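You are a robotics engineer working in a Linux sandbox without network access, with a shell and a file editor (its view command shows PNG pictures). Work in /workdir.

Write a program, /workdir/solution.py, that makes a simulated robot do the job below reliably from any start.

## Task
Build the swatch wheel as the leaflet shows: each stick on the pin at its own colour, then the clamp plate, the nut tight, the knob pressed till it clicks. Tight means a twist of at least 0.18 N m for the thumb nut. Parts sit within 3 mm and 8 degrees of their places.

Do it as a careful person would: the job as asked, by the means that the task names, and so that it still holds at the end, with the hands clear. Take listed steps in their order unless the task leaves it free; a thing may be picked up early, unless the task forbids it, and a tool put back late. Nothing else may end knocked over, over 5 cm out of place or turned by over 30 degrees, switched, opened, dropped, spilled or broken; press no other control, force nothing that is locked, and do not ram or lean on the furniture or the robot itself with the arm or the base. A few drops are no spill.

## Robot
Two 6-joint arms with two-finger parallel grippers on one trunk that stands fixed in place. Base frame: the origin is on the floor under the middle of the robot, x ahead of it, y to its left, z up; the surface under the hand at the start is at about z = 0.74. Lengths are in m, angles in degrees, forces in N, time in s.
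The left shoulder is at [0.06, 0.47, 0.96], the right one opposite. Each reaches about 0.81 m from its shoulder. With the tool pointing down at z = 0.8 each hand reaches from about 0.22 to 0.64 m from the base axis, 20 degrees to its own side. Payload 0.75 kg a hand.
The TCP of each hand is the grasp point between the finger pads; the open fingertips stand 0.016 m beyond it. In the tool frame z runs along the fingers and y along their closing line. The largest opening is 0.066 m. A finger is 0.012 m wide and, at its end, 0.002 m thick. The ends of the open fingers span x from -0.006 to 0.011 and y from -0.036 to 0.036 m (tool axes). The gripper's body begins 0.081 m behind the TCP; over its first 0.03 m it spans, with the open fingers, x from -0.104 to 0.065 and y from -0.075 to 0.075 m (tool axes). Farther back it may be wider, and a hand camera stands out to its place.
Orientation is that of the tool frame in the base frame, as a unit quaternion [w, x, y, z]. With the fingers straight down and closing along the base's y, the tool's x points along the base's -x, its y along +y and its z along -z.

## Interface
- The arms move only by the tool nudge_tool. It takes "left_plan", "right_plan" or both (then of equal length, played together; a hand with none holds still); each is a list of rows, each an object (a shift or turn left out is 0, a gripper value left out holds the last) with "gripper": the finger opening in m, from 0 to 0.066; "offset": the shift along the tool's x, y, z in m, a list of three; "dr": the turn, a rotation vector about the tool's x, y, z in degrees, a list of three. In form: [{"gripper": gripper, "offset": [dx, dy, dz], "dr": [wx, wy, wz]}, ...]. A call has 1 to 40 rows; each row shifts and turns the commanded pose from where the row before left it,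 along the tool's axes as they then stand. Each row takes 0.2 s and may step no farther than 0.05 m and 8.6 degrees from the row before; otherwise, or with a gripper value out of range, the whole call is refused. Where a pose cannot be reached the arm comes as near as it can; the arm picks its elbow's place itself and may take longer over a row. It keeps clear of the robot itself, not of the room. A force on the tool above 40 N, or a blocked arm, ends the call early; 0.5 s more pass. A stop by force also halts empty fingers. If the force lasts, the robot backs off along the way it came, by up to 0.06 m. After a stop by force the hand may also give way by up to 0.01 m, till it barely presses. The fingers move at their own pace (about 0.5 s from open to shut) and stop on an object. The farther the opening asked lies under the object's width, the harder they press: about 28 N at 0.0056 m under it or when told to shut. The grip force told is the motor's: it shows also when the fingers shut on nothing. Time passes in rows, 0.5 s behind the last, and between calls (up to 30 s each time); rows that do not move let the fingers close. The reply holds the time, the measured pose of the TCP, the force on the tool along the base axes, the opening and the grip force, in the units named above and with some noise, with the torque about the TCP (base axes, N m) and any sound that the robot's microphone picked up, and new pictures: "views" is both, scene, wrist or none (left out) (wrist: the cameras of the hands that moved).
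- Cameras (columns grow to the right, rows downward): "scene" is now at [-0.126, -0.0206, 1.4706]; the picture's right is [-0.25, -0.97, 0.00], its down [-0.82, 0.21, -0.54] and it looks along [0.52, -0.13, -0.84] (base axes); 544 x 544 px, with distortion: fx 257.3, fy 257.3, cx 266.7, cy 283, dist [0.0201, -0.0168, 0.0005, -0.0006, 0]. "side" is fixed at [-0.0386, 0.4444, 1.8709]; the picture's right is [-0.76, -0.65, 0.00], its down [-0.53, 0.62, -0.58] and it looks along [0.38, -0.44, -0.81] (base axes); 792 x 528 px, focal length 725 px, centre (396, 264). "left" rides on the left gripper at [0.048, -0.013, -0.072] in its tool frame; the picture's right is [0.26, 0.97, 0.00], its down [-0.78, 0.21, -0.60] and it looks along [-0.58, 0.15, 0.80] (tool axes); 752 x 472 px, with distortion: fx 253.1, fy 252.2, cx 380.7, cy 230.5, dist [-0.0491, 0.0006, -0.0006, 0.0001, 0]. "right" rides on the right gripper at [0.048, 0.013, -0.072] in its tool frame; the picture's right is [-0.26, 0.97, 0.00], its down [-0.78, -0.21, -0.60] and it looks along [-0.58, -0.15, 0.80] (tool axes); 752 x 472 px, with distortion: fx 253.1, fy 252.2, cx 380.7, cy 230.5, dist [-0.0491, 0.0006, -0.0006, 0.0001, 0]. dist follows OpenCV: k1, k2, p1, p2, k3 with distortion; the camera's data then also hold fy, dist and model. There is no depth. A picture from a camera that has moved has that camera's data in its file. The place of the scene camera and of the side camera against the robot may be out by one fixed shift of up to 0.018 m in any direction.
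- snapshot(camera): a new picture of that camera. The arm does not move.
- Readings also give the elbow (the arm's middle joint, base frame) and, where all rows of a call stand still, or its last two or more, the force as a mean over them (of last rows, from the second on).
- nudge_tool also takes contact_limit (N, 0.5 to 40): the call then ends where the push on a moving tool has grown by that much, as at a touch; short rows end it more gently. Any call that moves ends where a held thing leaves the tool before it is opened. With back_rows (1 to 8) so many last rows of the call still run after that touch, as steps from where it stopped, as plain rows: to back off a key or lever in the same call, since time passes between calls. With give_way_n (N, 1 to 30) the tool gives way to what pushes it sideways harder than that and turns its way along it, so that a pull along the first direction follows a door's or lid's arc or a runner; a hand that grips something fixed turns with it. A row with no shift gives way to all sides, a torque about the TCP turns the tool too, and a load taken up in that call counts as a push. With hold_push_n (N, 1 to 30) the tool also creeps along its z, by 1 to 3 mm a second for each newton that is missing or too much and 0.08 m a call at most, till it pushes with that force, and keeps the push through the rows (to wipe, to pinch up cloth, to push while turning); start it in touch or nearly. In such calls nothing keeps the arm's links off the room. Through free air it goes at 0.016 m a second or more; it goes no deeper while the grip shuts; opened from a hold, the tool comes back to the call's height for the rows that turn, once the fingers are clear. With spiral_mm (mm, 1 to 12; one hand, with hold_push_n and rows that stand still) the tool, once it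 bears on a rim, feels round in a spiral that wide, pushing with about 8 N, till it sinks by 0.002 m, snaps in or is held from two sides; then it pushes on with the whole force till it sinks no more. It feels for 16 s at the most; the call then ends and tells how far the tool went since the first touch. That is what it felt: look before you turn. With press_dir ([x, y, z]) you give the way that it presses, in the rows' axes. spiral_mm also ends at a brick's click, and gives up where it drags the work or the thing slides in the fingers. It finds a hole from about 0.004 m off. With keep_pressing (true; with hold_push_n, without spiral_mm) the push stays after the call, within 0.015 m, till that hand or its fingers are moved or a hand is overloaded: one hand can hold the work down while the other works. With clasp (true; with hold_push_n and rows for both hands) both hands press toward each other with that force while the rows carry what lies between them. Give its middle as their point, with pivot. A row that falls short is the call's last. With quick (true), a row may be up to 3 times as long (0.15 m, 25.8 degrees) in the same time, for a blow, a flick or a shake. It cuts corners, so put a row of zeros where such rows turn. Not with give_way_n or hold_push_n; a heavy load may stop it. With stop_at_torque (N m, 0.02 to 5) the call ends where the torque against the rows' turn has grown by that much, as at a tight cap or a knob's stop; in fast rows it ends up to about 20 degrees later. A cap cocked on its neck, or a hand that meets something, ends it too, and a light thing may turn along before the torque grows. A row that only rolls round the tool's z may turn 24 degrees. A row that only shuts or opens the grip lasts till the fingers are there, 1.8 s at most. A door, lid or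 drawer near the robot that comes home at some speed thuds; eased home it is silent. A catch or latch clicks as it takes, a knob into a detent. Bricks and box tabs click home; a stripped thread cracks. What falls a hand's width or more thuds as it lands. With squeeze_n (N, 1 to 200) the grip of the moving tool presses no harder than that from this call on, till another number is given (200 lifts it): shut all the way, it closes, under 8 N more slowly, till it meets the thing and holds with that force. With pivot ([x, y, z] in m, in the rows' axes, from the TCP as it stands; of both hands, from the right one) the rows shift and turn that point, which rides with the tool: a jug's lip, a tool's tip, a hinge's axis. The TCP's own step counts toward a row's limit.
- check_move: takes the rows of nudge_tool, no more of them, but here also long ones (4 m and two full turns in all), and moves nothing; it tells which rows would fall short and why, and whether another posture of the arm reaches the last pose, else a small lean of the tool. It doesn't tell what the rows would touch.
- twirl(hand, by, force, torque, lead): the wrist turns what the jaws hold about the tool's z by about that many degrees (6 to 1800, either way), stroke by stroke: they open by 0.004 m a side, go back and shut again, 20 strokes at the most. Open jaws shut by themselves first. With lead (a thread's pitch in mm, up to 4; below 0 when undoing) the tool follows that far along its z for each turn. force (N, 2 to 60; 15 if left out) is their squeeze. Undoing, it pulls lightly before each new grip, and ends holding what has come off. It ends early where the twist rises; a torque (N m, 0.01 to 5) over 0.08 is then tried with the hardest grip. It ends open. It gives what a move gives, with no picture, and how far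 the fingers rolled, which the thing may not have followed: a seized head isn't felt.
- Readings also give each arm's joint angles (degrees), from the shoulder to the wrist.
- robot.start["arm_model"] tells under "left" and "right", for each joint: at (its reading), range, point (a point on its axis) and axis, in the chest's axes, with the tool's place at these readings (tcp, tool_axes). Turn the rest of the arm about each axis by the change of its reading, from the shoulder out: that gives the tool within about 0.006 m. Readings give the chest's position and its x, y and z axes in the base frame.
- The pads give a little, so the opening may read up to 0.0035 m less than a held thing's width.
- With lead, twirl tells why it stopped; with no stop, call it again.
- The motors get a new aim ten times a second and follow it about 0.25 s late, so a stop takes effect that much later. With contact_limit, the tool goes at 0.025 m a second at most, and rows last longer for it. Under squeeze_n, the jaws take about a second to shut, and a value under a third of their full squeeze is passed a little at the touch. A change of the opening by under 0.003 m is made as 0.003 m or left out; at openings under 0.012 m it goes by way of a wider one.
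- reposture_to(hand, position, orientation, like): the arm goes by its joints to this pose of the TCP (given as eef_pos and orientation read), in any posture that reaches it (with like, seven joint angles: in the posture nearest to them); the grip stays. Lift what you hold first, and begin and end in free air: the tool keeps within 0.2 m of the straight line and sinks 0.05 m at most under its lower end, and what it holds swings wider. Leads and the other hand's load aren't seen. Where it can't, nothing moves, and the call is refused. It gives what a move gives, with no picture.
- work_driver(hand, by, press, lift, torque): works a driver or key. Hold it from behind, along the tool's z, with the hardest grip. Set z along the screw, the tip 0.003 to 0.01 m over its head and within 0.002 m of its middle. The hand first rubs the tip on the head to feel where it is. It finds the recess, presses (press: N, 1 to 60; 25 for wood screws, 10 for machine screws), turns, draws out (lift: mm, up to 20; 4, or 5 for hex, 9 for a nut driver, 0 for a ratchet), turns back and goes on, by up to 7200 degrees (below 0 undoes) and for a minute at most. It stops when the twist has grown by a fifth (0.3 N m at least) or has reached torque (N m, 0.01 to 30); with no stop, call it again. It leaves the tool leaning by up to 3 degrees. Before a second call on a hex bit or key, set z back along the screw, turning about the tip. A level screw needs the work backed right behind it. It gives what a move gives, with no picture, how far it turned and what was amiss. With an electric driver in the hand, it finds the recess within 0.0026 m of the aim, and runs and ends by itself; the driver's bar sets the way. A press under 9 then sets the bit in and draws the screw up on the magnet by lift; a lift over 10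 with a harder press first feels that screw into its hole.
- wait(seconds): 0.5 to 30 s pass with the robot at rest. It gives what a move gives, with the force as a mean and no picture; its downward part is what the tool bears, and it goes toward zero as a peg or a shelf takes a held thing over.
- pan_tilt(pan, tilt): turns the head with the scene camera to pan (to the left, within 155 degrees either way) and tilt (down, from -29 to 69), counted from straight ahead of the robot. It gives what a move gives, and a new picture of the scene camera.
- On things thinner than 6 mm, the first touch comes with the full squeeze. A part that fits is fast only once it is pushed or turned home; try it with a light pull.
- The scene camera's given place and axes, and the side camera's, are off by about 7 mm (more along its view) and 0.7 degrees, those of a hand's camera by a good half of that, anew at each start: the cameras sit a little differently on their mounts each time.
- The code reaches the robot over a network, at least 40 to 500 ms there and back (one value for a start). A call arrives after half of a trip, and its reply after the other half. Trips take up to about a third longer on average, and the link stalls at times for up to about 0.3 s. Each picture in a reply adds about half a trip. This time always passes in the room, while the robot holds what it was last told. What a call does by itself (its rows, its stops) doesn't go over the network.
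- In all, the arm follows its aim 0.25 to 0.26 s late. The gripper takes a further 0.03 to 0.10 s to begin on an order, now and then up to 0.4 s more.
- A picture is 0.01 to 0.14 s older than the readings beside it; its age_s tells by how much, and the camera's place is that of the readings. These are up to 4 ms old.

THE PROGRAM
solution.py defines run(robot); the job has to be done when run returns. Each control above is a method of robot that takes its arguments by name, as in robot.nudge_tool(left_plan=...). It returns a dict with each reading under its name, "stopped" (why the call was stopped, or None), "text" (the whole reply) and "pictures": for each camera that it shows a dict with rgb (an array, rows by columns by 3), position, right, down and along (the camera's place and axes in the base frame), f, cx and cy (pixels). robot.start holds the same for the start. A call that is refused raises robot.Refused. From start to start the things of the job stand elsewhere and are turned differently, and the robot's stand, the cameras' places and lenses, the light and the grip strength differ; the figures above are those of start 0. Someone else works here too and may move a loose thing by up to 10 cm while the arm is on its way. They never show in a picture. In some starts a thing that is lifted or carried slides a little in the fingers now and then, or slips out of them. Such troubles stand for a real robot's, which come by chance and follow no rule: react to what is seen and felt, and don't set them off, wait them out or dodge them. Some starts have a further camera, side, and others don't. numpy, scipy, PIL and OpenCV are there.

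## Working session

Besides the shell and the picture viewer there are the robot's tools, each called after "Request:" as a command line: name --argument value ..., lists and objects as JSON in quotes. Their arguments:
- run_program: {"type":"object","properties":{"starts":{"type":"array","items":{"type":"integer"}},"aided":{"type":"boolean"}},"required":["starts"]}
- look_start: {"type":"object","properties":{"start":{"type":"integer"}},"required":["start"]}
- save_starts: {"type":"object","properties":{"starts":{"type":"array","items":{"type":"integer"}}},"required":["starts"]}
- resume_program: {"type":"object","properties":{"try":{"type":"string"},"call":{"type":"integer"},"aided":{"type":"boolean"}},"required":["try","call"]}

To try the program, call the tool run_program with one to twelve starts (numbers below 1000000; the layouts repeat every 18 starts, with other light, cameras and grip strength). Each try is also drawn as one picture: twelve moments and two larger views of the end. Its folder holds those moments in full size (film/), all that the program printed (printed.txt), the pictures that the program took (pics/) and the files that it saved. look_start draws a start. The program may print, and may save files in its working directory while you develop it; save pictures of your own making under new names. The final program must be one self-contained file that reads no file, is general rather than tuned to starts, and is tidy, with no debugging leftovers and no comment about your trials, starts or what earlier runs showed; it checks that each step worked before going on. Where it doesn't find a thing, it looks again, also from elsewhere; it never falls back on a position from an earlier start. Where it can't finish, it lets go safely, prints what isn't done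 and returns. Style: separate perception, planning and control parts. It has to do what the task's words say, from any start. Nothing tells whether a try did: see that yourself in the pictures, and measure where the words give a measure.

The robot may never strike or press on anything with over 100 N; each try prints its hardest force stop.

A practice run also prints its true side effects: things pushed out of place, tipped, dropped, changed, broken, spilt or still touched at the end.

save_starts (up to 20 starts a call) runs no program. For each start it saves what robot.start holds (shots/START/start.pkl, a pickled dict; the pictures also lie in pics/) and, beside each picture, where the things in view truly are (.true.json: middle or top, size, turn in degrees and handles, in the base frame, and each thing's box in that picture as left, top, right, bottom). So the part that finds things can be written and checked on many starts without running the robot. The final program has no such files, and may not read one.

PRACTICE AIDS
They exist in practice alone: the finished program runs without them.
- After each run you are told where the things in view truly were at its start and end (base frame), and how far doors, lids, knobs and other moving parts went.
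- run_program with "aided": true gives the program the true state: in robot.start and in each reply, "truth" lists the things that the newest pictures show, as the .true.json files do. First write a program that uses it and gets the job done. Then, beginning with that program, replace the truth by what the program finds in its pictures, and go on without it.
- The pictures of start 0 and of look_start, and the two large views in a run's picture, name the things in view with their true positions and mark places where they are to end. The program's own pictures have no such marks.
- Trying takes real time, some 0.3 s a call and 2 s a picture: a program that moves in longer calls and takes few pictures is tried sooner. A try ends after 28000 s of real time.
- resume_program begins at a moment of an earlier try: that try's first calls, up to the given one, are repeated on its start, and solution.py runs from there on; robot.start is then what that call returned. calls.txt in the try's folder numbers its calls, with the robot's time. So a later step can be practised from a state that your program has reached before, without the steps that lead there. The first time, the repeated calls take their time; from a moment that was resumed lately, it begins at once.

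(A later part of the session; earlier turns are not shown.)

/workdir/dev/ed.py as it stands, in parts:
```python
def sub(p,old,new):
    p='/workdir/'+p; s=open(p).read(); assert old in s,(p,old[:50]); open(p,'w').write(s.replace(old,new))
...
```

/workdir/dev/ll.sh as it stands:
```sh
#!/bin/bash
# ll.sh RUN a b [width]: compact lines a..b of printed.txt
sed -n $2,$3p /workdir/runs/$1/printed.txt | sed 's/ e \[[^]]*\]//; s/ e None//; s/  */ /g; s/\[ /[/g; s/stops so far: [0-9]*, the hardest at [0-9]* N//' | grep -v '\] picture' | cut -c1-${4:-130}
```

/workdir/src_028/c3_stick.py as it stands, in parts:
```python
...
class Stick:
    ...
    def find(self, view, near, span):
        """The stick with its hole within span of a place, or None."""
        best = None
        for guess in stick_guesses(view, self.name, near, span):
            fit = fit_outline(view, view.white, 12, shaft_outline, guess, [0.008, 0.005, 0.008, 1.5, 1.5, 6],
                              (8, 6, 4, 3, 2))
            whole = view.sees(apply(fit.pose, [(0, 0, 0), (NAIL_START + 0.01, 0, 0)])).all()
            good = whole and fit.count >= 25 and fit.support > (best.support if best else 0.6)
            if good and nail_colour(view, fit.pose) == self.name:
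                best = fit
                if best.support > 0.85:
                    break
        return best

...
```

```bash
cd /workdir && for s in 027_start47 027_start65 026_start47; do n=$(grep -n "^# put_on_post clamp" runs/$s/printed.txt | head -1 | cut -d: -f1); echo "== $s"; dev/ll.sh $s $n $((n+34)) 190; done
```

```text
== 027_start47
# put_on_post clamp plate
# take left clamp plate
 [369 726] l repost [593.8 164.8 873.7] q [29 51 47 1 69 1] F [1.5, -0.1, 2.6] g 66.0 0 tw 0.01
 [370 729] l 8 [606.8 157.6 816.8] q [29 59 42 1 65 1] F [4.3, -1.3, 3.6] g 66.0 0 tw -0.04
 find clamp plate [610.3 154.8 749.4] -> [612.1 149.2 746. ] tilt(-0.3 0.7) yaw 0.1 s0.76 n82
 [372 732] l 7 [607.6 152.1 790.3] q [30 59 47 1 57 1] F [-1.1, 0.2, 2.2] g 51.3 0 tw -0.06
 [373 734] l 5 [607.4 151.5 777.8] q [30 60 47 2 56 1] F [3.5, -3.0, 2.6] g 51.3 0 tw -0.04
 [374 736] l 2 [607.4 151.5 774.2] q [30 61 47 2 55 1] F [3.9, -1.2, 3.6] g 51.3 0 tw -0.02
 [375 737] l 1 [606.8 151.1 773.4] q [30 61 47 2 56 2] F [-13.9, 8.1, 3.9] g 19.8 24 tw 0.04
 [376 739] l 4 [604.8 152.4 795.7] q [30 59 46 2 59 1] F [-1.2, 0.7, -5.3] g 19.8 23 tw 0.02
 held_pose clamp plate False -> [3.3 0.2 27. ] tilt(-16.4 0.1) yaw 149.0
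 [378 743] l 5 [592.6 160.4 871.8] q [30 49 50 1 65 2] F [-12.4, 7.2, -1.8] g 0.0 18 tw 0.01 stopped in row 5 (left hand): the held thing left the tool; the commanded pose is now the measure
Trying again: stopped in row 5 (left hand): the held thing left the tool; the commanded pose is now the measured one
# recover
# put_on_post clamp plate
 [379 745] l repost [561.8 180.6 887.1] q [30 40 64 2 61 1] F [14.7, -9.0, -0.9] g 0.0 18 tw -0.04
 find clamp plate [592.6 160.4 746. ] -> [603.4 152.8 746.6] tilt(-0.6 1.2) yaw 0.0 s0.73 n79
# take left clamp plate
 [381 748] l repost [586.5 163.3 873.1] q [30 49 50 1 67 1] F [-15.7, 10.0, -1.8] g 0.0 18 tw -0.02
 [382 750] l 7 [600.1 154.4 813.7] q [30 58 45 1 64 1] F [0.2, -0.4, 3.1] g 65.9 0 tw -0.04
 find clamp plate [603.4 152.8 746.6] -> [601.6 123.2 747.2] tilt(-0.1 0.6) yaw 1.0 s0.74 n75
 [384 753] l 4 [587.8 161.7 872. ] q [30 50 49 1 67 1] F [17.0, -8.9, -0.9] g 65.9 0 tw -0.02
 [385 754] l repost [583.4 134.8 873.4] q [32 50 48 1 65 2] F [-14.1, 9.5, -0.6] g 65.9 0 tw -0.07
 [386 757] l 7 [597.5 125.3 815.1] q [32 59 43 1 61 1] F [3.6, -2.0, 4.2] g 65.9 0 tw -0.04
 find clamp plate [601.6 123.2 747.2] -> [601.6 123.1 746.2] tilt(-0.5 0.5) yaw -0.0 s0.77 n83
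 [388 760] l 7 [597.8 126.3 791.9] q [32 60 44 1 59 1] F [3.6, -3.2, 2.4] g 49.9 0 tw -0.02
 [389 762] l 5 [595.4 126.5 773.8] q [32 62 45 1 57 1] F [-6.5, 5.1, 3.2] g 49.9 0 tw -0.07
 [390 763] l 1 [595.8 126.2 773.9] q [32 62 45 1 57 1] F [3.3, -2.3, 2.0] g 19.8 23 tw -0.04
 [391 765] l 4 [593.5 126.6 795.9] q [32 60 43 2 61 2] F [-0.1, 0.3, -6.2] g 19.8 23 tw -0.03
== 027_start65
# put_on_post clamp plate
# take left clamp plate
 [357 615] l repost [591.8 165.4 871.5] q [29 50 48 1 68 1] F [-11.8, 6.8, 0.6] g 66.0 0 tw 0.00
 [358 617] l 8 [605.8 157.6 816.3] q [29 58 43 1 65 1] F [2.5, -1.7, 2.8] g 66.0 0 tw -0.02
 find clamp plate [609.7 155.4 749.6] -> [611.2 148.3 745.9] tilt(0.2 0.5) yaw 0.6 s0.87 n94
 [360 620] l 7 [606.5 150.9 788.9] q [30 59 48 2 57 1] F [-10.4, 6.4, 2.6] g 51.0 0 tw -0.05
 [361 622] l 7 [607.5 151. 791.5] q [30 58 48 2 56 1] F [-0.3, 0.3, 3.0] g 51.0 0 tw -0.08
 [362 623] l 5 [607.2 150.9 778.5] q [30 59 49 2 54 1] F [3.0, -1.0, 2.4] g 51.0 0 tw -0.02
 [363 625] l 3 [606.7 151.1 772.5] q [30 60 49 2 54 1] F [2.8, -1.6, 3.3] g 51.0 0 tw -0.07
 [364 626] l 1 [606.5 150.7 772.5] q [30 60 49 2 54 1] F [-2.3, 0.7, 3.2] g 19.6 33 tw 0.00
 [365 627] l 4 [605.4 150.6 796.6] q [30 58 49 2 57 1] F [8.7, -5.0, -5.9] g 19.6 33 tw 0.02
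 held_pose clamp plate False -> [3.2 0.2 26.6] tilt(-17.3 -0.2) yaw 148.1
 [367 630] l 5 [604.1 151.5 868. ] q [30 53 43 1 67 1] F [-0.3, 0.7, -6.0] g 19.6 33 tw 0.01
 [368 632] l repost [465. 34.9 881. ] q [47 42 63 1 58 1] F [-9.8, 11.7, -1.5] g 0.0 24 tw -0.01 heard: thud stopped (left hand): the held thing left the tool; the commanded pose is now the 
Trying again: stopped (left hand): the held thing left the tool; the commanded pose is now the measured one
# recover
# put_on_post clamp plate
 [369 633] l repost [458.6 48.4 894.6] q [46 46 51 2 76 0] F [-11.5, 11.7, -2.1] g 0.0 24 tw 0.01
 find clamp plate [465. 34.9 746. ] -> [479.9 25.4 738.3] tilt(-0.2 0.1) yaw -1.5 s0.88 n95
# take left clamp plate
 [371 635] l repost [468.3 38.2 876.5] q [46 50 47 1 75 1] F [-11.8, 12.5, -0.1] g 0.0 24 tw -0.05
 [372 638] l 7 [479.1 27.2 805.2] q [46 59 44 1 69 1] F [-4.9, 5.4, 0.8] g 65.8 0 tw -0.01
 find clamp plate [479.9 25.4 738.3] -> [480.2 26.2 740.2] tilt(0.3 -0.3) yaw -0.0 s0.97 n105
 [374 640] l 7 [478.3 27.5 785.2] q [46 60 44 1 67 1] F [3.8, -3.5, 2.8] g 49.8 0 tw -0.04
 [375 642] l 5 [477.8 26.6 771.4] q [46 61 45 2 65 1] F [3.2, -2.7, 3.1] g 49.8 0 tw -0.04
 [376 643] l 3 [476.7 27.7 765.7] q [46 62 45 2 65 1] F [-5.9, 6.5, 3.0] g 49.8 0 tw -0.03
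 [377 644] l 1 [476.6 27.3 765.8] q [46 62 45 2 65 1] F [-10.6, 11.2, 4.0] g 19.6 33 tw 0.02
 [378 646] l 5 [475.6 28.3 787.2] q [46 60 44 2 69 1] F [-0.3, 1.7, -6.0] g 19.6 33 tw -0.03
 held_pose clamp plate False -> [0. 0.4 25.5] tilt(-9.0 -0.5) yaw 133.1
 [380 649] l 5 [466.8 39.8 868.6] q [46 51 46 2 76 1] F [14.2, -15.0, -1.9] g 19.6 33 tw 0.02
== 026_start47
 find clamp plate [485. 180. 750.] -> [610. 155.1 749.9] tilt(-1.9 0.5) yaw -8.1 s0.67 n72
# move_wheel
 [21 63] l repost [352. 458.9 900. ] q [0 -4 127 3 57 -1] F [8.6, -0.7, -0.3] g 66.0 0 tw -0.08
 [22 66] r repost [549.3 -92.6 874.2] q [33 51 47 15 68 -47] F [-15.3, -10.4, -1.0] g 66.0 0 tw 0.02
 [23 67] r 2 [560.7 -83.1 853.3] q [34 57 40 14 69 -46] F [-17.9, -12.2, -0.5] g 50.1 0 tw 0.01
 find_wheel True -> [553.5 -89.8 779.2] tilt(-0.9 2.4) yaw -11.7 s0.96 n212
 [25 70] r 4 [552.9 -84.4 843.8] q [35 54 46 10 65 -41] F [18.0, 12.8, -1.4] g 30.0 0 tw 0.03
 [26 72] r 5 [552.2 -84.4 804.7] q [35 57 48 11 60 -42] F [-7.6, -6.0, 1.6] g 30.0 0 tw -0.01
 [27 73] r 1 [552.8 -84.5 804.3] q [35 57 48 11 60 -42] F [1.9, 1.6, 2.5] g 5.3 23 tw 0.05
 [28 79] r 23 [318.5 -27.3 800.2] q [59 34 94 5 34 -21] F [9.0, 7.0, -4.1] g 5.3 23 tw 0.08
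 [29 81] r 3 [305.9 -21.7 800. ] q [60 34 95 5 34 -19] F [2.8, 1.6, -5.5] g 5.3 23 tw 0.05
 [30 82] r 1 [304.5 -19.6 803.5] q [60 33 95 5 34 -20] F [1.9, 1.9, -5.2] g 30.3 0 tw 0.05
 [31 84] r 5 [303.7 -19.8 849.8] q [60 28 93 5 41 -19] F [-0.2, -2.2, -6.1] g 30.3 0 tw -0.04
 [32 85] r 1 [303.7 -19.9 850.6] q [60 28 93 5 41 -19] F [-1.6, -0.6, -4.6] g 66.0 0 tw -0.03
 find_wheel False -> [306.9 -22.1 780.3] tilt(0.2 -0.4) yaw -2.9 s0.93 n238
# align_arms
# locate_wheel left
 [34 88] r 3 [303.5 -19.7 876.5] q [60 26 91 4 45 -19] F [-0.4, -0.7, -6.3] g 66.0 0 tw -0.02
 [35 90] r repost [352.2 -459.7 901.4] q [4 -4 127 -3 56 5] F [8.0, 0.8, -2.5] g 66.0 0 tw 0.01
 [36 93] l repost [312.8 -25.2 918. ] q [62 47 44 2 90 -1] F [-9.1, 17.5, -3.4] g 66.0 0 tw 0.01
 find_wheel True -> [310.9 -23. 781.6] tilt(-0.3 -0.3) yaw -0.2 s0.89 n285
# locate_wheel right
 [38 97] l repost [351.7 459.7 900.4] q [0 -4 127 3 57 -1] F [9.2, -1.1, 0.0] g 66.0 0 tw -0.03
 [39 99] r repost [314.8 -20.9 922.8] q [61 35 64 -2 81 1] F [-6.9, -13.5, -3.2] g 66.0 0 tw 0.01
 find_wheel True -> [311.5 -23.2 780. ] tilt(-0.5 0.5) yaw -3.7 s0.93 n298
# locate_wheel left
 [41 102] r repost [352.6 -460. 901. ] q [4 -4 127 -3 57 6] F [8.5, 0.8, -1.4] g 66.0 0 tw -0.01
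 [42 105] l repost [316.1 -24.3 917.7] q [62 47 44 2 90 -1] F [-8.9, 17.0, -2.5] g 66.0 0 tw 0.02
 find_wheel True -> [310.6 -23.1 781.8] tilt(-0.1 0.0) yaw -0.3 s0.94 n301
 aligned right [0.1 -0.5 3. ] [2.8 -0.7 1.7]
 aligned left [-0.2 0.4 1.2] [2.1 -0.9 -1.7]
# fit_stick red
# take right red
 [44 109] l repost [351.9 459. 900.5] q [1 -4 127 2 57 1] F [8.9, 0.7, -0.4] g 66.0 0 tw -0.03
 [45 113] r repost [505.5 -364.4 876.5] q [15 27 88 -3 65 -161] F [-10.3, -2.8, 0.0] g 66.0 0 tw -0.00
 [46 115] r 8 [506.5 -363.7 813.9] q [15 33 92 -3 56 -160] F [1.2, -0.4, 2.9] g 66.0 0 tw 0.03
 find red [533. -365.1 762.3] -> [533.6 -357.5 758.2] tilt(0.3 0.2) yaw -178.1 s0.95 n72
 [48 119] r 7 [506.6 -356.8 786.1] q [15 36 91 -3 53 -163] F [-1.0, -0.7, 2.5] g 26.0 0 tw 0.06
 [49 121] r 5 [505.6 -356.7 771.2] q [15 38 91 -3 51 -163] F [-0.8, -0.4, 3.9] g 26.0 0 tw 0.06
 [50 122] r 2 [505.4 -356.8 768.5] q [15 39 91 -3 51 -163] F [-1.5, -0.4, 4.0] g 26.0 0 tw 0.04
 [51 123] r 1 [506.9 -356.4 768.4] q [15 38 92 -3 51 -163] F [0.2, -0.2, 7.0] g 10.0 23 tw -0.05
 [52 125] r 5 [507.3 -355.5 799.5] q [15 35 91 -3 54 -163] F [-2.4, 0.6, -5.5] g 10.0 23 tw 0.02
 held_pose red -> [27.4 0.6 7.4] tilt(-1.2 -0.1) yaw -179.5
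 [54 128] r 4 [507.4 -355.6 876.4] q [15 27 88 -3 65 -164] F [-0.9, 0.1, -6.0] g 10.0 23 tw 0.02
 [55 132] r repost [370.5 -26.2 874.2] q [57 44 59 -4 78 61] F [-8.2, -13.5, -1.3] g 10.0 23 tw 0.05
 held_pose red -> [27.8 0.7 5.8] tilt(-2.8 -0.2) yaw -179.3
 find_wheel True -> [308.8 -23.5 783.4] tilt(-0.1 -0.2) yaw -1.7 s0.84 n115
# thread_pin right
 [57 136] r 9 [368.4 -25.5 801.7] q [57 48 65 -5 66 62] F [2.1, 1.8, 3.0] g 10.0 24 tw 0.09
 held_pose red -> [27.6 0.6 6.1] tilt(-2.7 -0.1) yaw -179.4
 find_wheel True -> [308.5 -24.5 784.1] tilt(-0.2 -0.6) yaw -1.4 s0.86 n119
 offset right -> [0.7 1. 2.6]
 [59 140] r 7 [368.1 -27. 802.9] q [57 47 67 -5 65 62] F [2.0, 2.3, 3.5] g 10.0 23 tw 0.07
 [60 142] r 3 [367.6 -27.1 795.5] q [57 48 67 -5 64 62] F [2.2, 1.4, 2.7] g 10.0 23 tw 0.05
 [61 143] r 2 [367.9 -26.6 795.4] q [57 48 67 -5 64 62] F [1.6, 2.9, 4.7] g 10.0 23 tw 0.08
 [62 144] r 2 [367.5 -26.2 794.7] q [57 48 67 -5 64 62] F [3.2, 3.4, 7.1] g 10.0 23 tw 0.05
 held_pose red -> [28.2 0.5 4.5] tilt(-4.7 -0.0) yaw 179.9
 find_wheel True -> [308. -24.9 784.8] tilt(-0.0 0.2) yaw -1.4 s0.86 n113
 offset right -> [-0.4 0.4 -3.5]
 [64 148] r 1 [367.6 -26.2 794.4] q [57 48 67 -5 63 62] F [-2.4, -4.8, 7.4] g 10.7 6 tw 0.00
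 [65 149] r 2 [367.6 -26.2 794.4] q [57 48 67 -5 63 62] F [-2.0, -5.3, 8.7] g 10.7 6 tw 0.00
 [66 150] r 2 [367.8 -26.2 793.5] q [57 48 67 -5 63 62] F [-2.0, -4.6, 10.9] g 10.8 6 tw 0.00
 [67 152] r 1 [367.7 -26.2 793.3] q [57 48 67 -5 63 62] F [1.7, 3.0, 1.0] g 20.4 0 tw 0.05
 [68 154] r 5 [366.8 -27.2 826.5] q [57 45 67 -5 67 61] F [-1.0, -0.2, -5.4] g 20.5 0 tw -0.02
 [69 155] r 1 [367.4 -26.1 828.9] q [57 45 66 -5 67 61] F [3.3, 5.1, -3.4] g 65.7 0 tw -0.00
# inspect_sticks
 find_wheel True -> [308.3 -24.3 784.5] tilt(0.2 -0.1) yaw -1.5 s0.83 n120
 stick_at_seat red -> [341.2 -25.5 784.7] tilt(-0.4 -0.1) yaw -0.8 24.90496640998909
# fit_stick orange
# take left orange
 [71 159] r 3 [367.2 -27. 872.9] q [57 41 64 -5 73 60] F [-1.4, -1.6, -5.7] g 65.7 0 tw -0.04
 [72 161] r repost [351.7 -459.7 900.6] q [4 -4 128 -3 55 7] F [8.9, 0.5, 0.3] g 65.7 0 tw 0.01
 [73 164] l repost [525.7 199.8 875.6] q [28 51 44 5 93 -158] F [-17.9, 9.4, -2.0] g 66.0 0 tw 0.03
 [74 167] l 8 [526.8 199.9 810. ] q [28 55 49 6 84 -159] F [3.9, -1.6, 2.7] g 66.0 0 tw -0.04
 find orange [550.3 197.4 758.3] -> [550.7 193.9 756.8] tilt(1.0 -0.2) yaw 170.7 s0.86 n65
 [76 170] l 7 [526.3 198.1 786. ] q [28 58 50 5 82 -161] F [4.0, -1.8, 2.2] g 26.0 0 tw -0.04
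 [77 172] l 5 [526. 197.8 770.7] q [28 59 50 5 80 -160] F [-1.3, 0.6, 3.5] g 26.0 0 tw -0.03
 [78 174] l 2 [526. 197.9 768.8] q [28 59 50 5 80 -160] F [-0.7, 0.6, 3.8] g 26.0 0 tw -0.02
 [79 175] l 1 [525.8 197.6 768.8] q [28 59 50 5 80 -161] F [-1.3, 1.5, 2.9] g 10.0 23 tw 0.02
 [80 177] l 4 [524.9 197.4 795.4] q [28 57 49 5 83 -160] F [1.2, 0.3, -5.6] g 10.0 24 tw -0.01
 held_pose orange -> [27.4 -0.1 5.2] tilt(-9.1 0.2) yaw -179.2
 [82 180] l 4 [524. 197.2 871.4] q [28 52 43 5 94 -159] F [0.2, -0.5, -5.3] g 10.0 23 tw -0.00
 [83 183] l repost [348.5 -47. 893.6] q [62 48 47 -2 76 27] F [-8.8, 16.7, -2.2] g 10.0 23 tw 0.04
 held_pose orange -> [28.1 -0.3 3.3] tilt(-10.5 0.3) yaw -179.6
 find_wheel True -> [309.4 -23.1 782. ] tilt(-0.0 0.1) yaw -2.0 s0.94 n112
# thread_pin left
 [85 187] l 9 [355.3 -58.1 801.3] q [62 58 47 -3 67 27] F [1.1, -3.0, 2.8] g 10.0 23 tw -0.06
 held_pose orange -> [27.8 -0.3 3. ] tilt(-10.7 0.2) yaw -179.7
 find_wheel True -> [309.2 -22.7 782.5] tilt(-0.4 -0.1) yaw -1.5 s0.97 n131
 offset left -> [-0.8 0.2 3.2]
 [87 191] l 7 [357.4 -57.6 800.7] q [62 57 47 -4 67 27] F [4.5, -7.3, 7.4] g 10.0 23 tw -0.05
 [88 194] l 7 [355.7 -58.3 800.2] q [62 57 47 -4 67 27] F [2.2, -4.0, 3.9] g 10.0 23 tw -0.03
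 [89 196] l 7 [355.2 -58.3 801.3] q [62 57 47 -3 67 27] F [2.4, -4.9, 2.9] g 10.0 23 tw -0.05
 [90 198] l 7 [355.9 -57.5 801.2] q [62 57 47 -3 67 28] F [-2.5, 6.6, 2.6] g 10.0 23 tw -0.08
 [91 200] l 7 [356.4 -58.2 803.9] q [62 57 47 -3 67 28] F [0.9, -2.5, 3.4] g 10.0 23 tw -0.08
 [92 202] l 4 [355.2 -58.3 794.1] q [62 58 47 -3 66 28] F [0.9, -0.7, 2.8] g 10.0 23 tw -0.06
 [93 204] l 2 [355.3 -58.6 793.8] q [62 58 47 -3 66 28] F [1.5, -3.0, 5.1] g 10.0 22 tw -0.01
 [94 205] l 2 [355.3 -58.6 793.8] q [62 58 47 -3 66 28] F [-0.4, -2.1, 6.1] g 10.0 23 tw 0.00
 held_pose orange -> [27.9 -0.4 2.2] tilt(-11.8 0.7) yaw -179.1
 find_wheel True -> [309.1 -22.9 782.8] tilt(0.0 0.0) yaw -1.4 s0.94 n123
 offset left -> [-1. -0.2 -3.8]
 [96 208] l 1 [355.3 -58.7 793.6] q [62 58 47 -3 66 28] F [1.2, -3.3, 8.9] g 10.7 6 tw 0.00
 [97 210] l 2 [355.7 -58.9 792.6] q [62 58 48 -3 65 28] F [-1.9, 5.6, 8.8] g 10.7 4 tw -0.06
 [98 211] l 2 [355.7 -59. 792.6] q [62 58 48 -3 66 28] F [-4.5, 7.6, 9.1] g 10.7 4 tw -0.03
 [99 212] l 1 [357.9 -58.9 792.4] q [62 58 47 -4 65 28] F [1.1, 0.5, 11.5] g 20.0 0 tw -0.11
 [100 214] l 5 [355.8 -58.7 821.6] q [62 56 45 -3 70 27] F [1.8, -2.2, -5.9] g 20.7 0 tw 0.02
 [101 216] l 1 [356.1 -58.6 822.9] q [62 56 45 -3 70 27] F [-0.6, 2.5, -5.5] g 66.0 0 tw -0.06
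# inspect_sticks
 find_wheel True -> [309.7 -23.7 782.9] tilt(0.0 0.0) yaw -2.6 s0.96 n137
 stick_at_seat orange -> [335.8 -44.8 783.3] tilt(-0.3 0.2) yaw -38.8 18.63891714679842
# fit_stick yellow
# take right yellow
 [103 218] l 4 [348.3 -46.1 870.8] q [62 49 50 -3 73 27] F [9.5, -17.6, -1.2] g 66.0 0 tw -0.03
 [104 221] l repost [352.3 459.5 900.8] q [1 -4 127 2 57 1] F [9.8, -1.4, -1.3] g 66.0 0 tw -0.03
 [105 224] r repost [506.2 -295.3 874.7] q [23 30 82 -3 67 -153] F [-11.1, -5.1, -0.1] g 65.7 0 tw -0.04
 [106 227] r 8 [507.7 -295.5 809.7] q [22 37 85 -3 58 -153] F [0.1, -1.7, 2.6] g 65.7 0 tw 0.11
 find yellow [534.3 -295.7 759.1] -> [533.1 -287.8 757.4] tilt(0.4 0.0) yaw -178.2 s0.89 n68
 [108 230] r 7 [506.4 -288. 785.3] q [23 39 86 -3 55 -155] F [-0.3, -0.7, 2.7] g 38.6 0 tw 0.02
 [109 232] r 5 [506.1 -287.7 771.7] q [23 41 86 -3 53 -155] F [2.4, 1.2, 3.9] g 25.7 0 tw -0.01
 [110 234] r 3 [505.7 -287.8 766.9] q [23 41 86 -3 52 -155] F [2.4, 1.2, 2.1] g 25.7 0 tw -0.01
 [111 235] r 1 [504.9 -288.3 766.8] q [23 41 86 -3 52 -155] F [-6.2, -2.0, 5.0] g 10.0 23 tw -0.02
 [112 237] r 4 [505.2 -288.2 797.2] q [23 38 86 -3 56 -155] F [-0.8, -1.6, -5.1] g 10.0 23 tw -0.00
 held_pose yellow -> [27.8 -0.1 7.5] tilt(0.1 0.1) yaw 179.4
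 [114 240] r 4 [504.9 -288.2 876.2] q [23 31 82 -3 68 -156] F [-0.7, -0.2, -6.2] g 10.0 23 tw 0.01
 [115 245] r repost [325. -81.6 877. ] q [57 28 86 -3 65 135] F [3.9, 4.8, -3.0] g 10.0 23 tw 0.01
 held_pose yellow -> [27.6 -0. 7.2] tilt(-0.4 -0.1) yaw 179.7
 find_wheel True -> [308.3 -24.1 784.3] tilt(0.4 -0.3) yaw -2.4 s0.91 n113
# thread_pin right
 [117 249] r 9 [324.9 -82.3 802.8] q [57 36 89 -3 56 135] F [2.7, 2.8, 3.4] g 10.0 23 tw 0.04
 held_pose yellow -> [27.1 0. 7.3] tilt(-0.5 -0.2) yaw 179.9
 find_wheel True -> [308.1 -24.9 784.5] tilt(-0.2 0.1) yaw -2.0 s0.97 n125
 offset right -> [0.9 -0.6 3.2]
 [119 253] r 7 [324.8 -81.8 804.4] q [57 36 88 -3 56 134] F [1.1, 1.9, 3.3] g 10.0 23 tw 0.04
 [120 254] r 3 [324.2 -82.2 796. ] q [57 36 89 -3 55 134] F [1.9, 2.4, 3.7] g 10.0 22 tw 0.11
 [121 255] r 2 [324.1 -82. 793.5] q [57 37 89 -3 55 134] F [1.8, 0.8, 4.4] g 10.0 23 tw 0.07
```

```bash
cd /workdir && python3 - <<'E'
import sys; sys.path.insert(0,'dev')
from ed import sub
sub('src/c3_stick.py',"fit.support > (best.support if best else 0.6)","fit.support > (best.support if best else 0.7)")
E
dev/mk.sh && cp -r src src_029
```

```text
(no output)
```

Request:
run_program --starts '[101,83,119,90,91,92,93,94,95,96,97,98]'

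```text
start 101: the program ran to its end; ended at 988 s after 539 calls; force stops 0; side effects: none; picture: runs/029_start101/film.png
truly, at the start (base frame, m): swatch wheel base middle [0.554, -0.09, 0.784], turned -100.0 degrees; swatch stick middle [0.495, -0.36, 0.759], turned 180.0 degrees; swatch stick middle [0.514, 0.198, 0.759], turned 170.0 degrees; swatch stick middle [0.495, -0.29, 0.759], turned 180.0 degrees; swatch stick middle [0.502, 0.129, 0.759], turned 170.0 degrees; swatch stick middle [0.495, -0.43, 0.759], turned 180.0 degrees; swatch stick middle [0.52, 0.233, 0.759], turned 170.0 degrees; swatch stick middle [0.495, -0.325, 0.759], turned 180.0 degrees; swatch stick middle [0.496, 0.095, 0.759], turned 170.0 degrees; swatch stick middle [0.495, -0.395, 0.759], turned 180.0 degrees; swatch stick middle [0.508, 0.164, 0.759], turned 170.0 degrees; clamp plate middle [0.611, 0.146, 0.756], turned -100.0 degrees; thumb nut middle [0.601, -0.299, 0.752], turned -127.0 degrees; gem knob middle [0.611, -0.5, 0.752], turned -144.0 degrees; right swatch board middle [0.545, -0.36, 0.748], turned -90.0 degrees; left swatch board middle [0.557, 0.155, 0.748], turned -100.0 degrees
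truly, at the end (base frame, m): swatch wheel base middle [0.31, -0.029, 0.784], turned -98.0 degrees; swatch stick middle [0.379, -0.038, 0.786], turned -7.0 degrees; swatch stick middle [0.36, -0.076, 0.786], turned -43.0 degrees; swatch stick middle [0.322, -0.097, 0.786], turned -80.0 degrees; swatch stick middle [0.28, -0.091, 0.786], turned -115.0 degrees; swatch stick middle [0.249, -0.062, 0.786], turned -152.0 degrees; swatch stick middle [0.241, -0.019, 0.786], turned 172.0 degrees; swatch stick middle [0.26, 0.019, 0.786], turned 136.0 degrees; swatch stick middle [0.298, 0.039, 0.786], turned 100.0 degrees; swatch stick middle [0.34, 0.034, 0.786], turned 64.0 degrees; swatch stick middle [0.371, 0.004, 0.786], turned 29.0 degrees; clamp plate middle [0.31, -0.029, 0.797], turned -141.0 degrees; thumb nut middle [0.31, -0.029, 0.812], turned -111.0 degrees; gem knob middle [0.31, -0.029, 0.833], turned -80.0 degrees; right swatch board middle [0.545, -0.36, 0.748], turned -90.0 degrees; left swatch board middle [0.557, 0.155, 0.748], turned -100.0 degrees
 3.4] g 0.0 25 tw 0.03
  [532 978] r 2 [312.2 -22.4 864.6] e [ 0.1 -0.3  0.1  0.3 -0.2  0.3] q [62 38 72 -3 71  4] F [2.0, 1.8, 3.6] g 0.0 25 tw 0.02
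  [533 979] r 2 [312.4 -22.4 863.3] e [ 0.2 -0.4  0.1  0.3 -0.2  0.4] q [62 38 72 -3 71  4] F [2.0, 1.9, 4.8] g 0.0 25 tw 0.02
  [534 980] r 2 [312.7 -21.8 862.3] e [ 0.2 -0.2  0.4  0.3 -0.5  0.3] q [62 38 72 -3 70  4] F [3.9, 5.5, 12.9] g 0.0 26 tw 0.01 heard: snap
  [535 982] r 2 [312.5 -21.9 862.7] e [ 0.  -1.5 -0.3  0.  -0.  -0.1] q [62 38 72 -3 70  4] F [-4.4, -8.3, -2.2] g 0.0 25 tw 0.03
  [536 983] r 4 [312.5 -21.9 886.8] e [ 0.  -2.5 -1.1  0.3  0.7 -0.4] q [62 36 70 -3 73  4] F [-0.2, -2.8, -5.6] g 0.0 25 tw -0.05
  [537 985] r 1 [312.1 -21.2 889.8] e [-0.  -2.5 -0.4  0.1 -0.1  0.2] q [62 36 69 -3 74  3] F [-3.3, -2.9, -4.9] g 65.5 0 tw -0.02
# recover
  [538 986] r 1 [312.1 -21.2 889.8] e [-0.  -2.5 -0.4  0.1 -0.1  0.2] q [62 36 69 -3 74  3] F [-2.2, -3.1, -4.4] g 65.5 0 tw 0.02
  [539 988] r repost [ 351.5 -459.7  900.5] e None q [  4  -4 127  -3  56   7] F [8.9, 0.9, -1.1] g 65.5 0 tw -0.04
The swatch wheel is built.
cpu 98

start 83: the program ran to its end; ended at 800 s after 543 calls; force stops 0; side effects: none; picture: runs/029_start83/film.png
truly, at the start (base frame, m): swatch wheel base middle [0.554, -0.09, 0.784], turned -100.0 degrees; swatch stick middle [0.495, -0.36, 0.759], turned -180.0 degrees; swatch stick middle [0.514, 0.198, 0.759], turned 170.0 degrees; swatch stick middle [0.495, -0.29, 0.759], turned -180.0 degrees; swatch stick middle [0.502, 0.13, 0.759], turned 170.0 degrees; swatch stick middle [0.495, -0.43, 0.759], turned -180.0 degrees; swatch stick middle [0.52, 0.233, 0.759], turned 170.0 degrees; swatch stick middle [0.495, -0.325, 0.759], turned -180.0 degrees; swatch stick middle [0.496, 0.095, 0.759], turned 170.0 degrees; swatch stick middle [0.495, -0.395, 0.759], turned -180.0 degrees; swatch stick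 middle [0.508, 0.164, 0.759], turned 170.0 degrees; clamp plate middle [0.611, 0.146, 0.756], turned -100.0 degrees; thumb nut middle [0.601, -0.299, 0.752], turned -127.0 degrees; gem knob middle [0.611, -0.5, 0.752], turned -144.0 degrees; right swatch board middle [0.545, -0.36, 0.748], turned -90.0 degrees; left swatch board middle [0.557, 0.155, 0.748], turned -100.0 degrees
truly, at the end (base frame, m): swatch wheel base middle [0.305, -0.031, 0.784], turned -145.0 degrees; swatch stick middle [0.345, -0.087, 0.786], turned -55.0 degrees; swatch stick middle [0.304, -0.1, 0.786], turned -91.0 degrees; swatch stick middle [0.264, -0.086, 0.786], turned -127.0 degrees; swatch stick middle [0.239, -0.051, 0.786], turned -163.0 degrees; swatch stick middle [0.24, -0.008, 0.786], turned 161.0 degrees; swatch stick middle [0.265, 0.025, 0.786], turned 125.0 degrees; swatch stick middle [0.306, 0.038, 0.786], turned 89.0 degrees; swatch stick middle [0.347, 0.025, 0.786], turned 54.0 degrees; swatch stick middle [0.372, -0.01, 0.786], turned 17.0 degrees; swatch stick middle [0.371, -0.053, 0.786], turned -19.0 degrees; clamp plate middle [0.305, -0.03, 0.797], turned -162.0 degrees; thumb nut middle [0.305, -0.031, 0.812], turned -157.0 degrees; gem knob middle [0.305, -0.031, 0.833], turned -78.0 degrees; right swatch board middle [0.545, -0.36, 0.748], turned -90.0 degrees; left swatch board middle [0.557, 0.155, 0.748], turned -100.0 degrees
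 4.0] g 0.0 24 tw 0.07
  [536 792] r 2 [309.3 -24.9 864.3] e [ 0.1 -0.3  0.2  0.  -0.2  0.3] q [62 37 73 -2 70  3] F [1.6, 1.5, 4.7] g 0.0 24 tw 0.05
  [537 793] r 2 [309.5 -24.2 863.9] e [ 0.1  0.   0.4  0.1 -0.5  0.3] q [62 37 73 -2 70  3] F [2.4, 4.4, 13.2] g 0.0 24 tw 0.03
  [538 794] r 2 [309.5 -24.7 863.1] e [ 0.1  0.4  0.4  0.1 -0.8  0.2] q [62 37 73 -2 69  3] F [2.9, 3.7, 18.6] g 0.0 24 tw -0.02 heard: snap
  [539 795] r 2 [309.3 -24.8 863.1] e [ 0.  -1.5 -0.3 -0.1 -0.1  0. ] q [62 37 73 -2 70  3] F [-3.5, -6.0, -1.8] g 0.0 24 tw 0.01
  [540 796] r 4 [309.6 -24.7 887.6] e [-0.  -2.7 -0.7  0.1  0.2 -0.3] q [62 35 71 -2 73  3] F [-0.6, -2.7, -5.8] g 0.0 24 tw -0.03
  [541 797] r 1 [309.8 -24.4 887.9] e [-0.  -2.6 -0.7  0.2  0.3 -0.4] q [62 35 71 -2 73  3] F [-0.3, -2.0, -5.8] g 65.9 0 tw 0.00
# recover
  [542 798] r 1 [309.8 -24.4 887.9] e [-0.  -2.6 -0.7  0.2  0.3 -0.4] q [62 35 71 -2 73  3] F [-0.2, -1.0, -5.6] g 65.9 0 tw 0.00
  [543 800] r repost [ 352.1 -459.6  901.3] e None q [  4  -4 127  -3  56   6] F [8.6, 0.0, -0.5] g 65.9 0 tw 0.02
The swatch wheel is built.
cpu 98

start 119: the program ran to its end; ended at 794 s after 535 calls; force stops 0; side effects: none; picture: runs/029_start119/film.png
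truly, at the start (base frame, m): swatch wheel base middle [0.554, -0.09, 0.784], turned -100.0 degrees; swatch stick middle [0.495, -0.36, 0.759], turned 180.0 degrees; swatch stick middle [0.514, 0.198, 0.759], turned 170.0 degrees; swatch stick middle [0.495, -0.29, 0.759], turned 180.0 degrees; swatch stick middle [0.502, 0.129, 0.759], turned 170.0 degrees; swatch stick middle [0.495, -0.43, 0.759], turned 180.0 degrees; swatch stick middle [0.52, 0.233, 0.759], turned 170.0 degrees; swatch stick middle [0.495, -0.325, 0.759], turned 180.0 degrees; swatch stick middle [0.496, 0.095, 0.759], turned 170.0 degrees; swatch stick middle [0.495, -0.395, 0.759], turned 180.0 degrees; swatch stick middle [0.508, 0.164, 0.759], turned 170.0 degrees; clamp plate middle [0.611, 0.146, 0.756], turned -100.0 degrees; thumb nut middle [0.601, -0.299, 0.752], turned -127.0 degrees; gem knob middle [0.611, -0.5, 0.752], turned -144.0 degrees; right swatch board middle [0.545, -0.36, 0.748], turned -90.0 degrees; left swatch board middle [0.557, 0.155, 0.748], turned -100.0 degrees
truly, at the end (base frame, m): swatch wheel base middle [0.316, -0.031, 0.784], turned -105.0 degrees; swatch stick middle [0.383, -0.049, 0.786], turned -15.0 degrees; swatch stick middle [0.36, -0.086, 0.786], turned -51.0 degrees; swatch stick middle [0.319, -0.1, 0.786], turned -88.0 degrees; swatch stick middle [0.278, -0.09, 0.786], turned -123.0 degrees; swatch stick middle [0.252, -0.055, 0.786], turned -159.0 degrees; swatch stick middle [0.25, -0.013, 0.786], turned 165.0 degrees; swatch stick middle [0.273, 0.023, 0.786], turned 128.0 degrees; swatch stick middle [0.313, 0.038, 0.786], turned 93.0 degrees; swatch stick middle [0.354, 0.027, 0.786], turned 56.0 degrees; swatch stick middle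 [0.381, -0.007, 0.786], turned 21.0 degrees; clamp plate middle [0.316, -0.032, 0.797], turned -138.0 degrees; thumb nut middle [0.316, -0.031, 0.812], turned -137.0 degrees; gem knob middle [0.316, -0.031, 0.833], turned -81.0 degrees; right swatch board middle [0.545, -0.36, 0.748], turned -90.0 degrees; left swatch board middle [0.557, 0.155, 0.748], turned -100.0 degrees
13.4] g 0.0 26 tw 0.01
  [528 786] r 2 [319.3 -24.5 862.9] e [ 0.1  0.4  0.3  0.3 -0.7  0.2] q [61 38 72 -3 70  4] F [3.1, 3.2, 16.9] g 0.0 26 tw 0.02
  [529 787] r 2 [319.8 -23.9 862.7] e [ 0.1  0.8  0.3  0.2 -0.5  0.1] q [61 38 72 -3 69  4] F [3.2, 3.6, 19.3] g 0.0 25 tw -0.02
  [530 788] r 2 [320.  -23.8 862.2] e [ 0.1  1.1  0.4  0.3 -0.6  0.2] q [61 37 73 -3 69  4] F [3.2, 3.1, 20.8] g 0.0 26 tw -0.03 heard: snap
  [531 789] r 2 [319.4 -24.5 862.3] e [ 0.  -1.4 -0.4 -0.1 -0.2  0.1] q [61 37 73 -3 69  4] F [-4.1, -8.3, -2.1] g 0.0 26 tw 0.05
  [532 790] r 4 [319.7 -24.4 887.5] e [-0.  -2.6 -0.6  0.   0.1 -0.4] q [61 36 71 -3 73  4] F [-0.5, -1.3, -6.0] g 0.0 26 tw -0.00
  [533 792] r 1 [319.9 -23.9 889.3] e [-0.  -2.5 -0.4  0.1 -0.1 -0.3] q [61 36 70 -3 73  3] F [2.8, 3.3, -3.6] g 66.1 0 tw 0.01
# recover
  [534 792] r 1 [319.9 -23.9 889.3] e [-0.  -2.5 -0.4  0.1 -0.1 -0.3] q [61 36 70 -3 73  3] F [2.7, 4.8, -3.3] g 66.1 0 tw 0.03
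  [535 794] r repost [ 351.9 -459.3  900.8] e None q [  4  -4 128  -3  56   7] F [8.5, 0.9, -0.8] g 66.1 0 tw -0.03
The swatch wheel is built.
cpu 115

start 90: the program ran to its end; ended at 1172 s after 688 calls; force stops 0; side effects: none; picture: runs/029_start90/film.png
truly, at the start (base frame, m): swatch wheel base middle [0.546, -0.109, 0.784], turned 180.0 degrees; swatch stick middle [0.495, -0.36, 0.759], turned -180.0 degrees; swatch stick middle [0.509, 0.19, 0.759], turned -180.0 degrees; swatch stick middle [0.495, -0.29, 0.759], turned -180.0 degrees; swatch stick middle [0.509, 0.12, 0.759], turned -180.0 degrees; swatch stick middle [0.495, -0.43, 0.759], turned -180.0 degrees; swatch stick middle [0.508, 0.225, 0.759], turned -180.0 degrees; swatch stick middle [0.495, -0.325, 0.759], turned -180.0 degrees; swatch stick middle [0.509, 0.085, 0.759], turned -180.0 degrees; swatch stick middle [0.495, -0.395, 0.759], turned -180.0 degrees; swatch stick middle [0.509, 0.155, 0.759], turned -180.0 degrees; clamp plate middle [0.628, 0.13, 0.756], turned -112.0 degrees; thumb nut middle [0.62, -0.334, 0.752], turned 38.0 degrees; gem knob middle [0.616, -0.514, 0.752], turned -162.0 degrees; left swatch board middle [0.558, 0.156, 0.748], turned -90.0 degrees; right swatch board middle [0.545, -0.36, 0.748], turned -90.0 degrees
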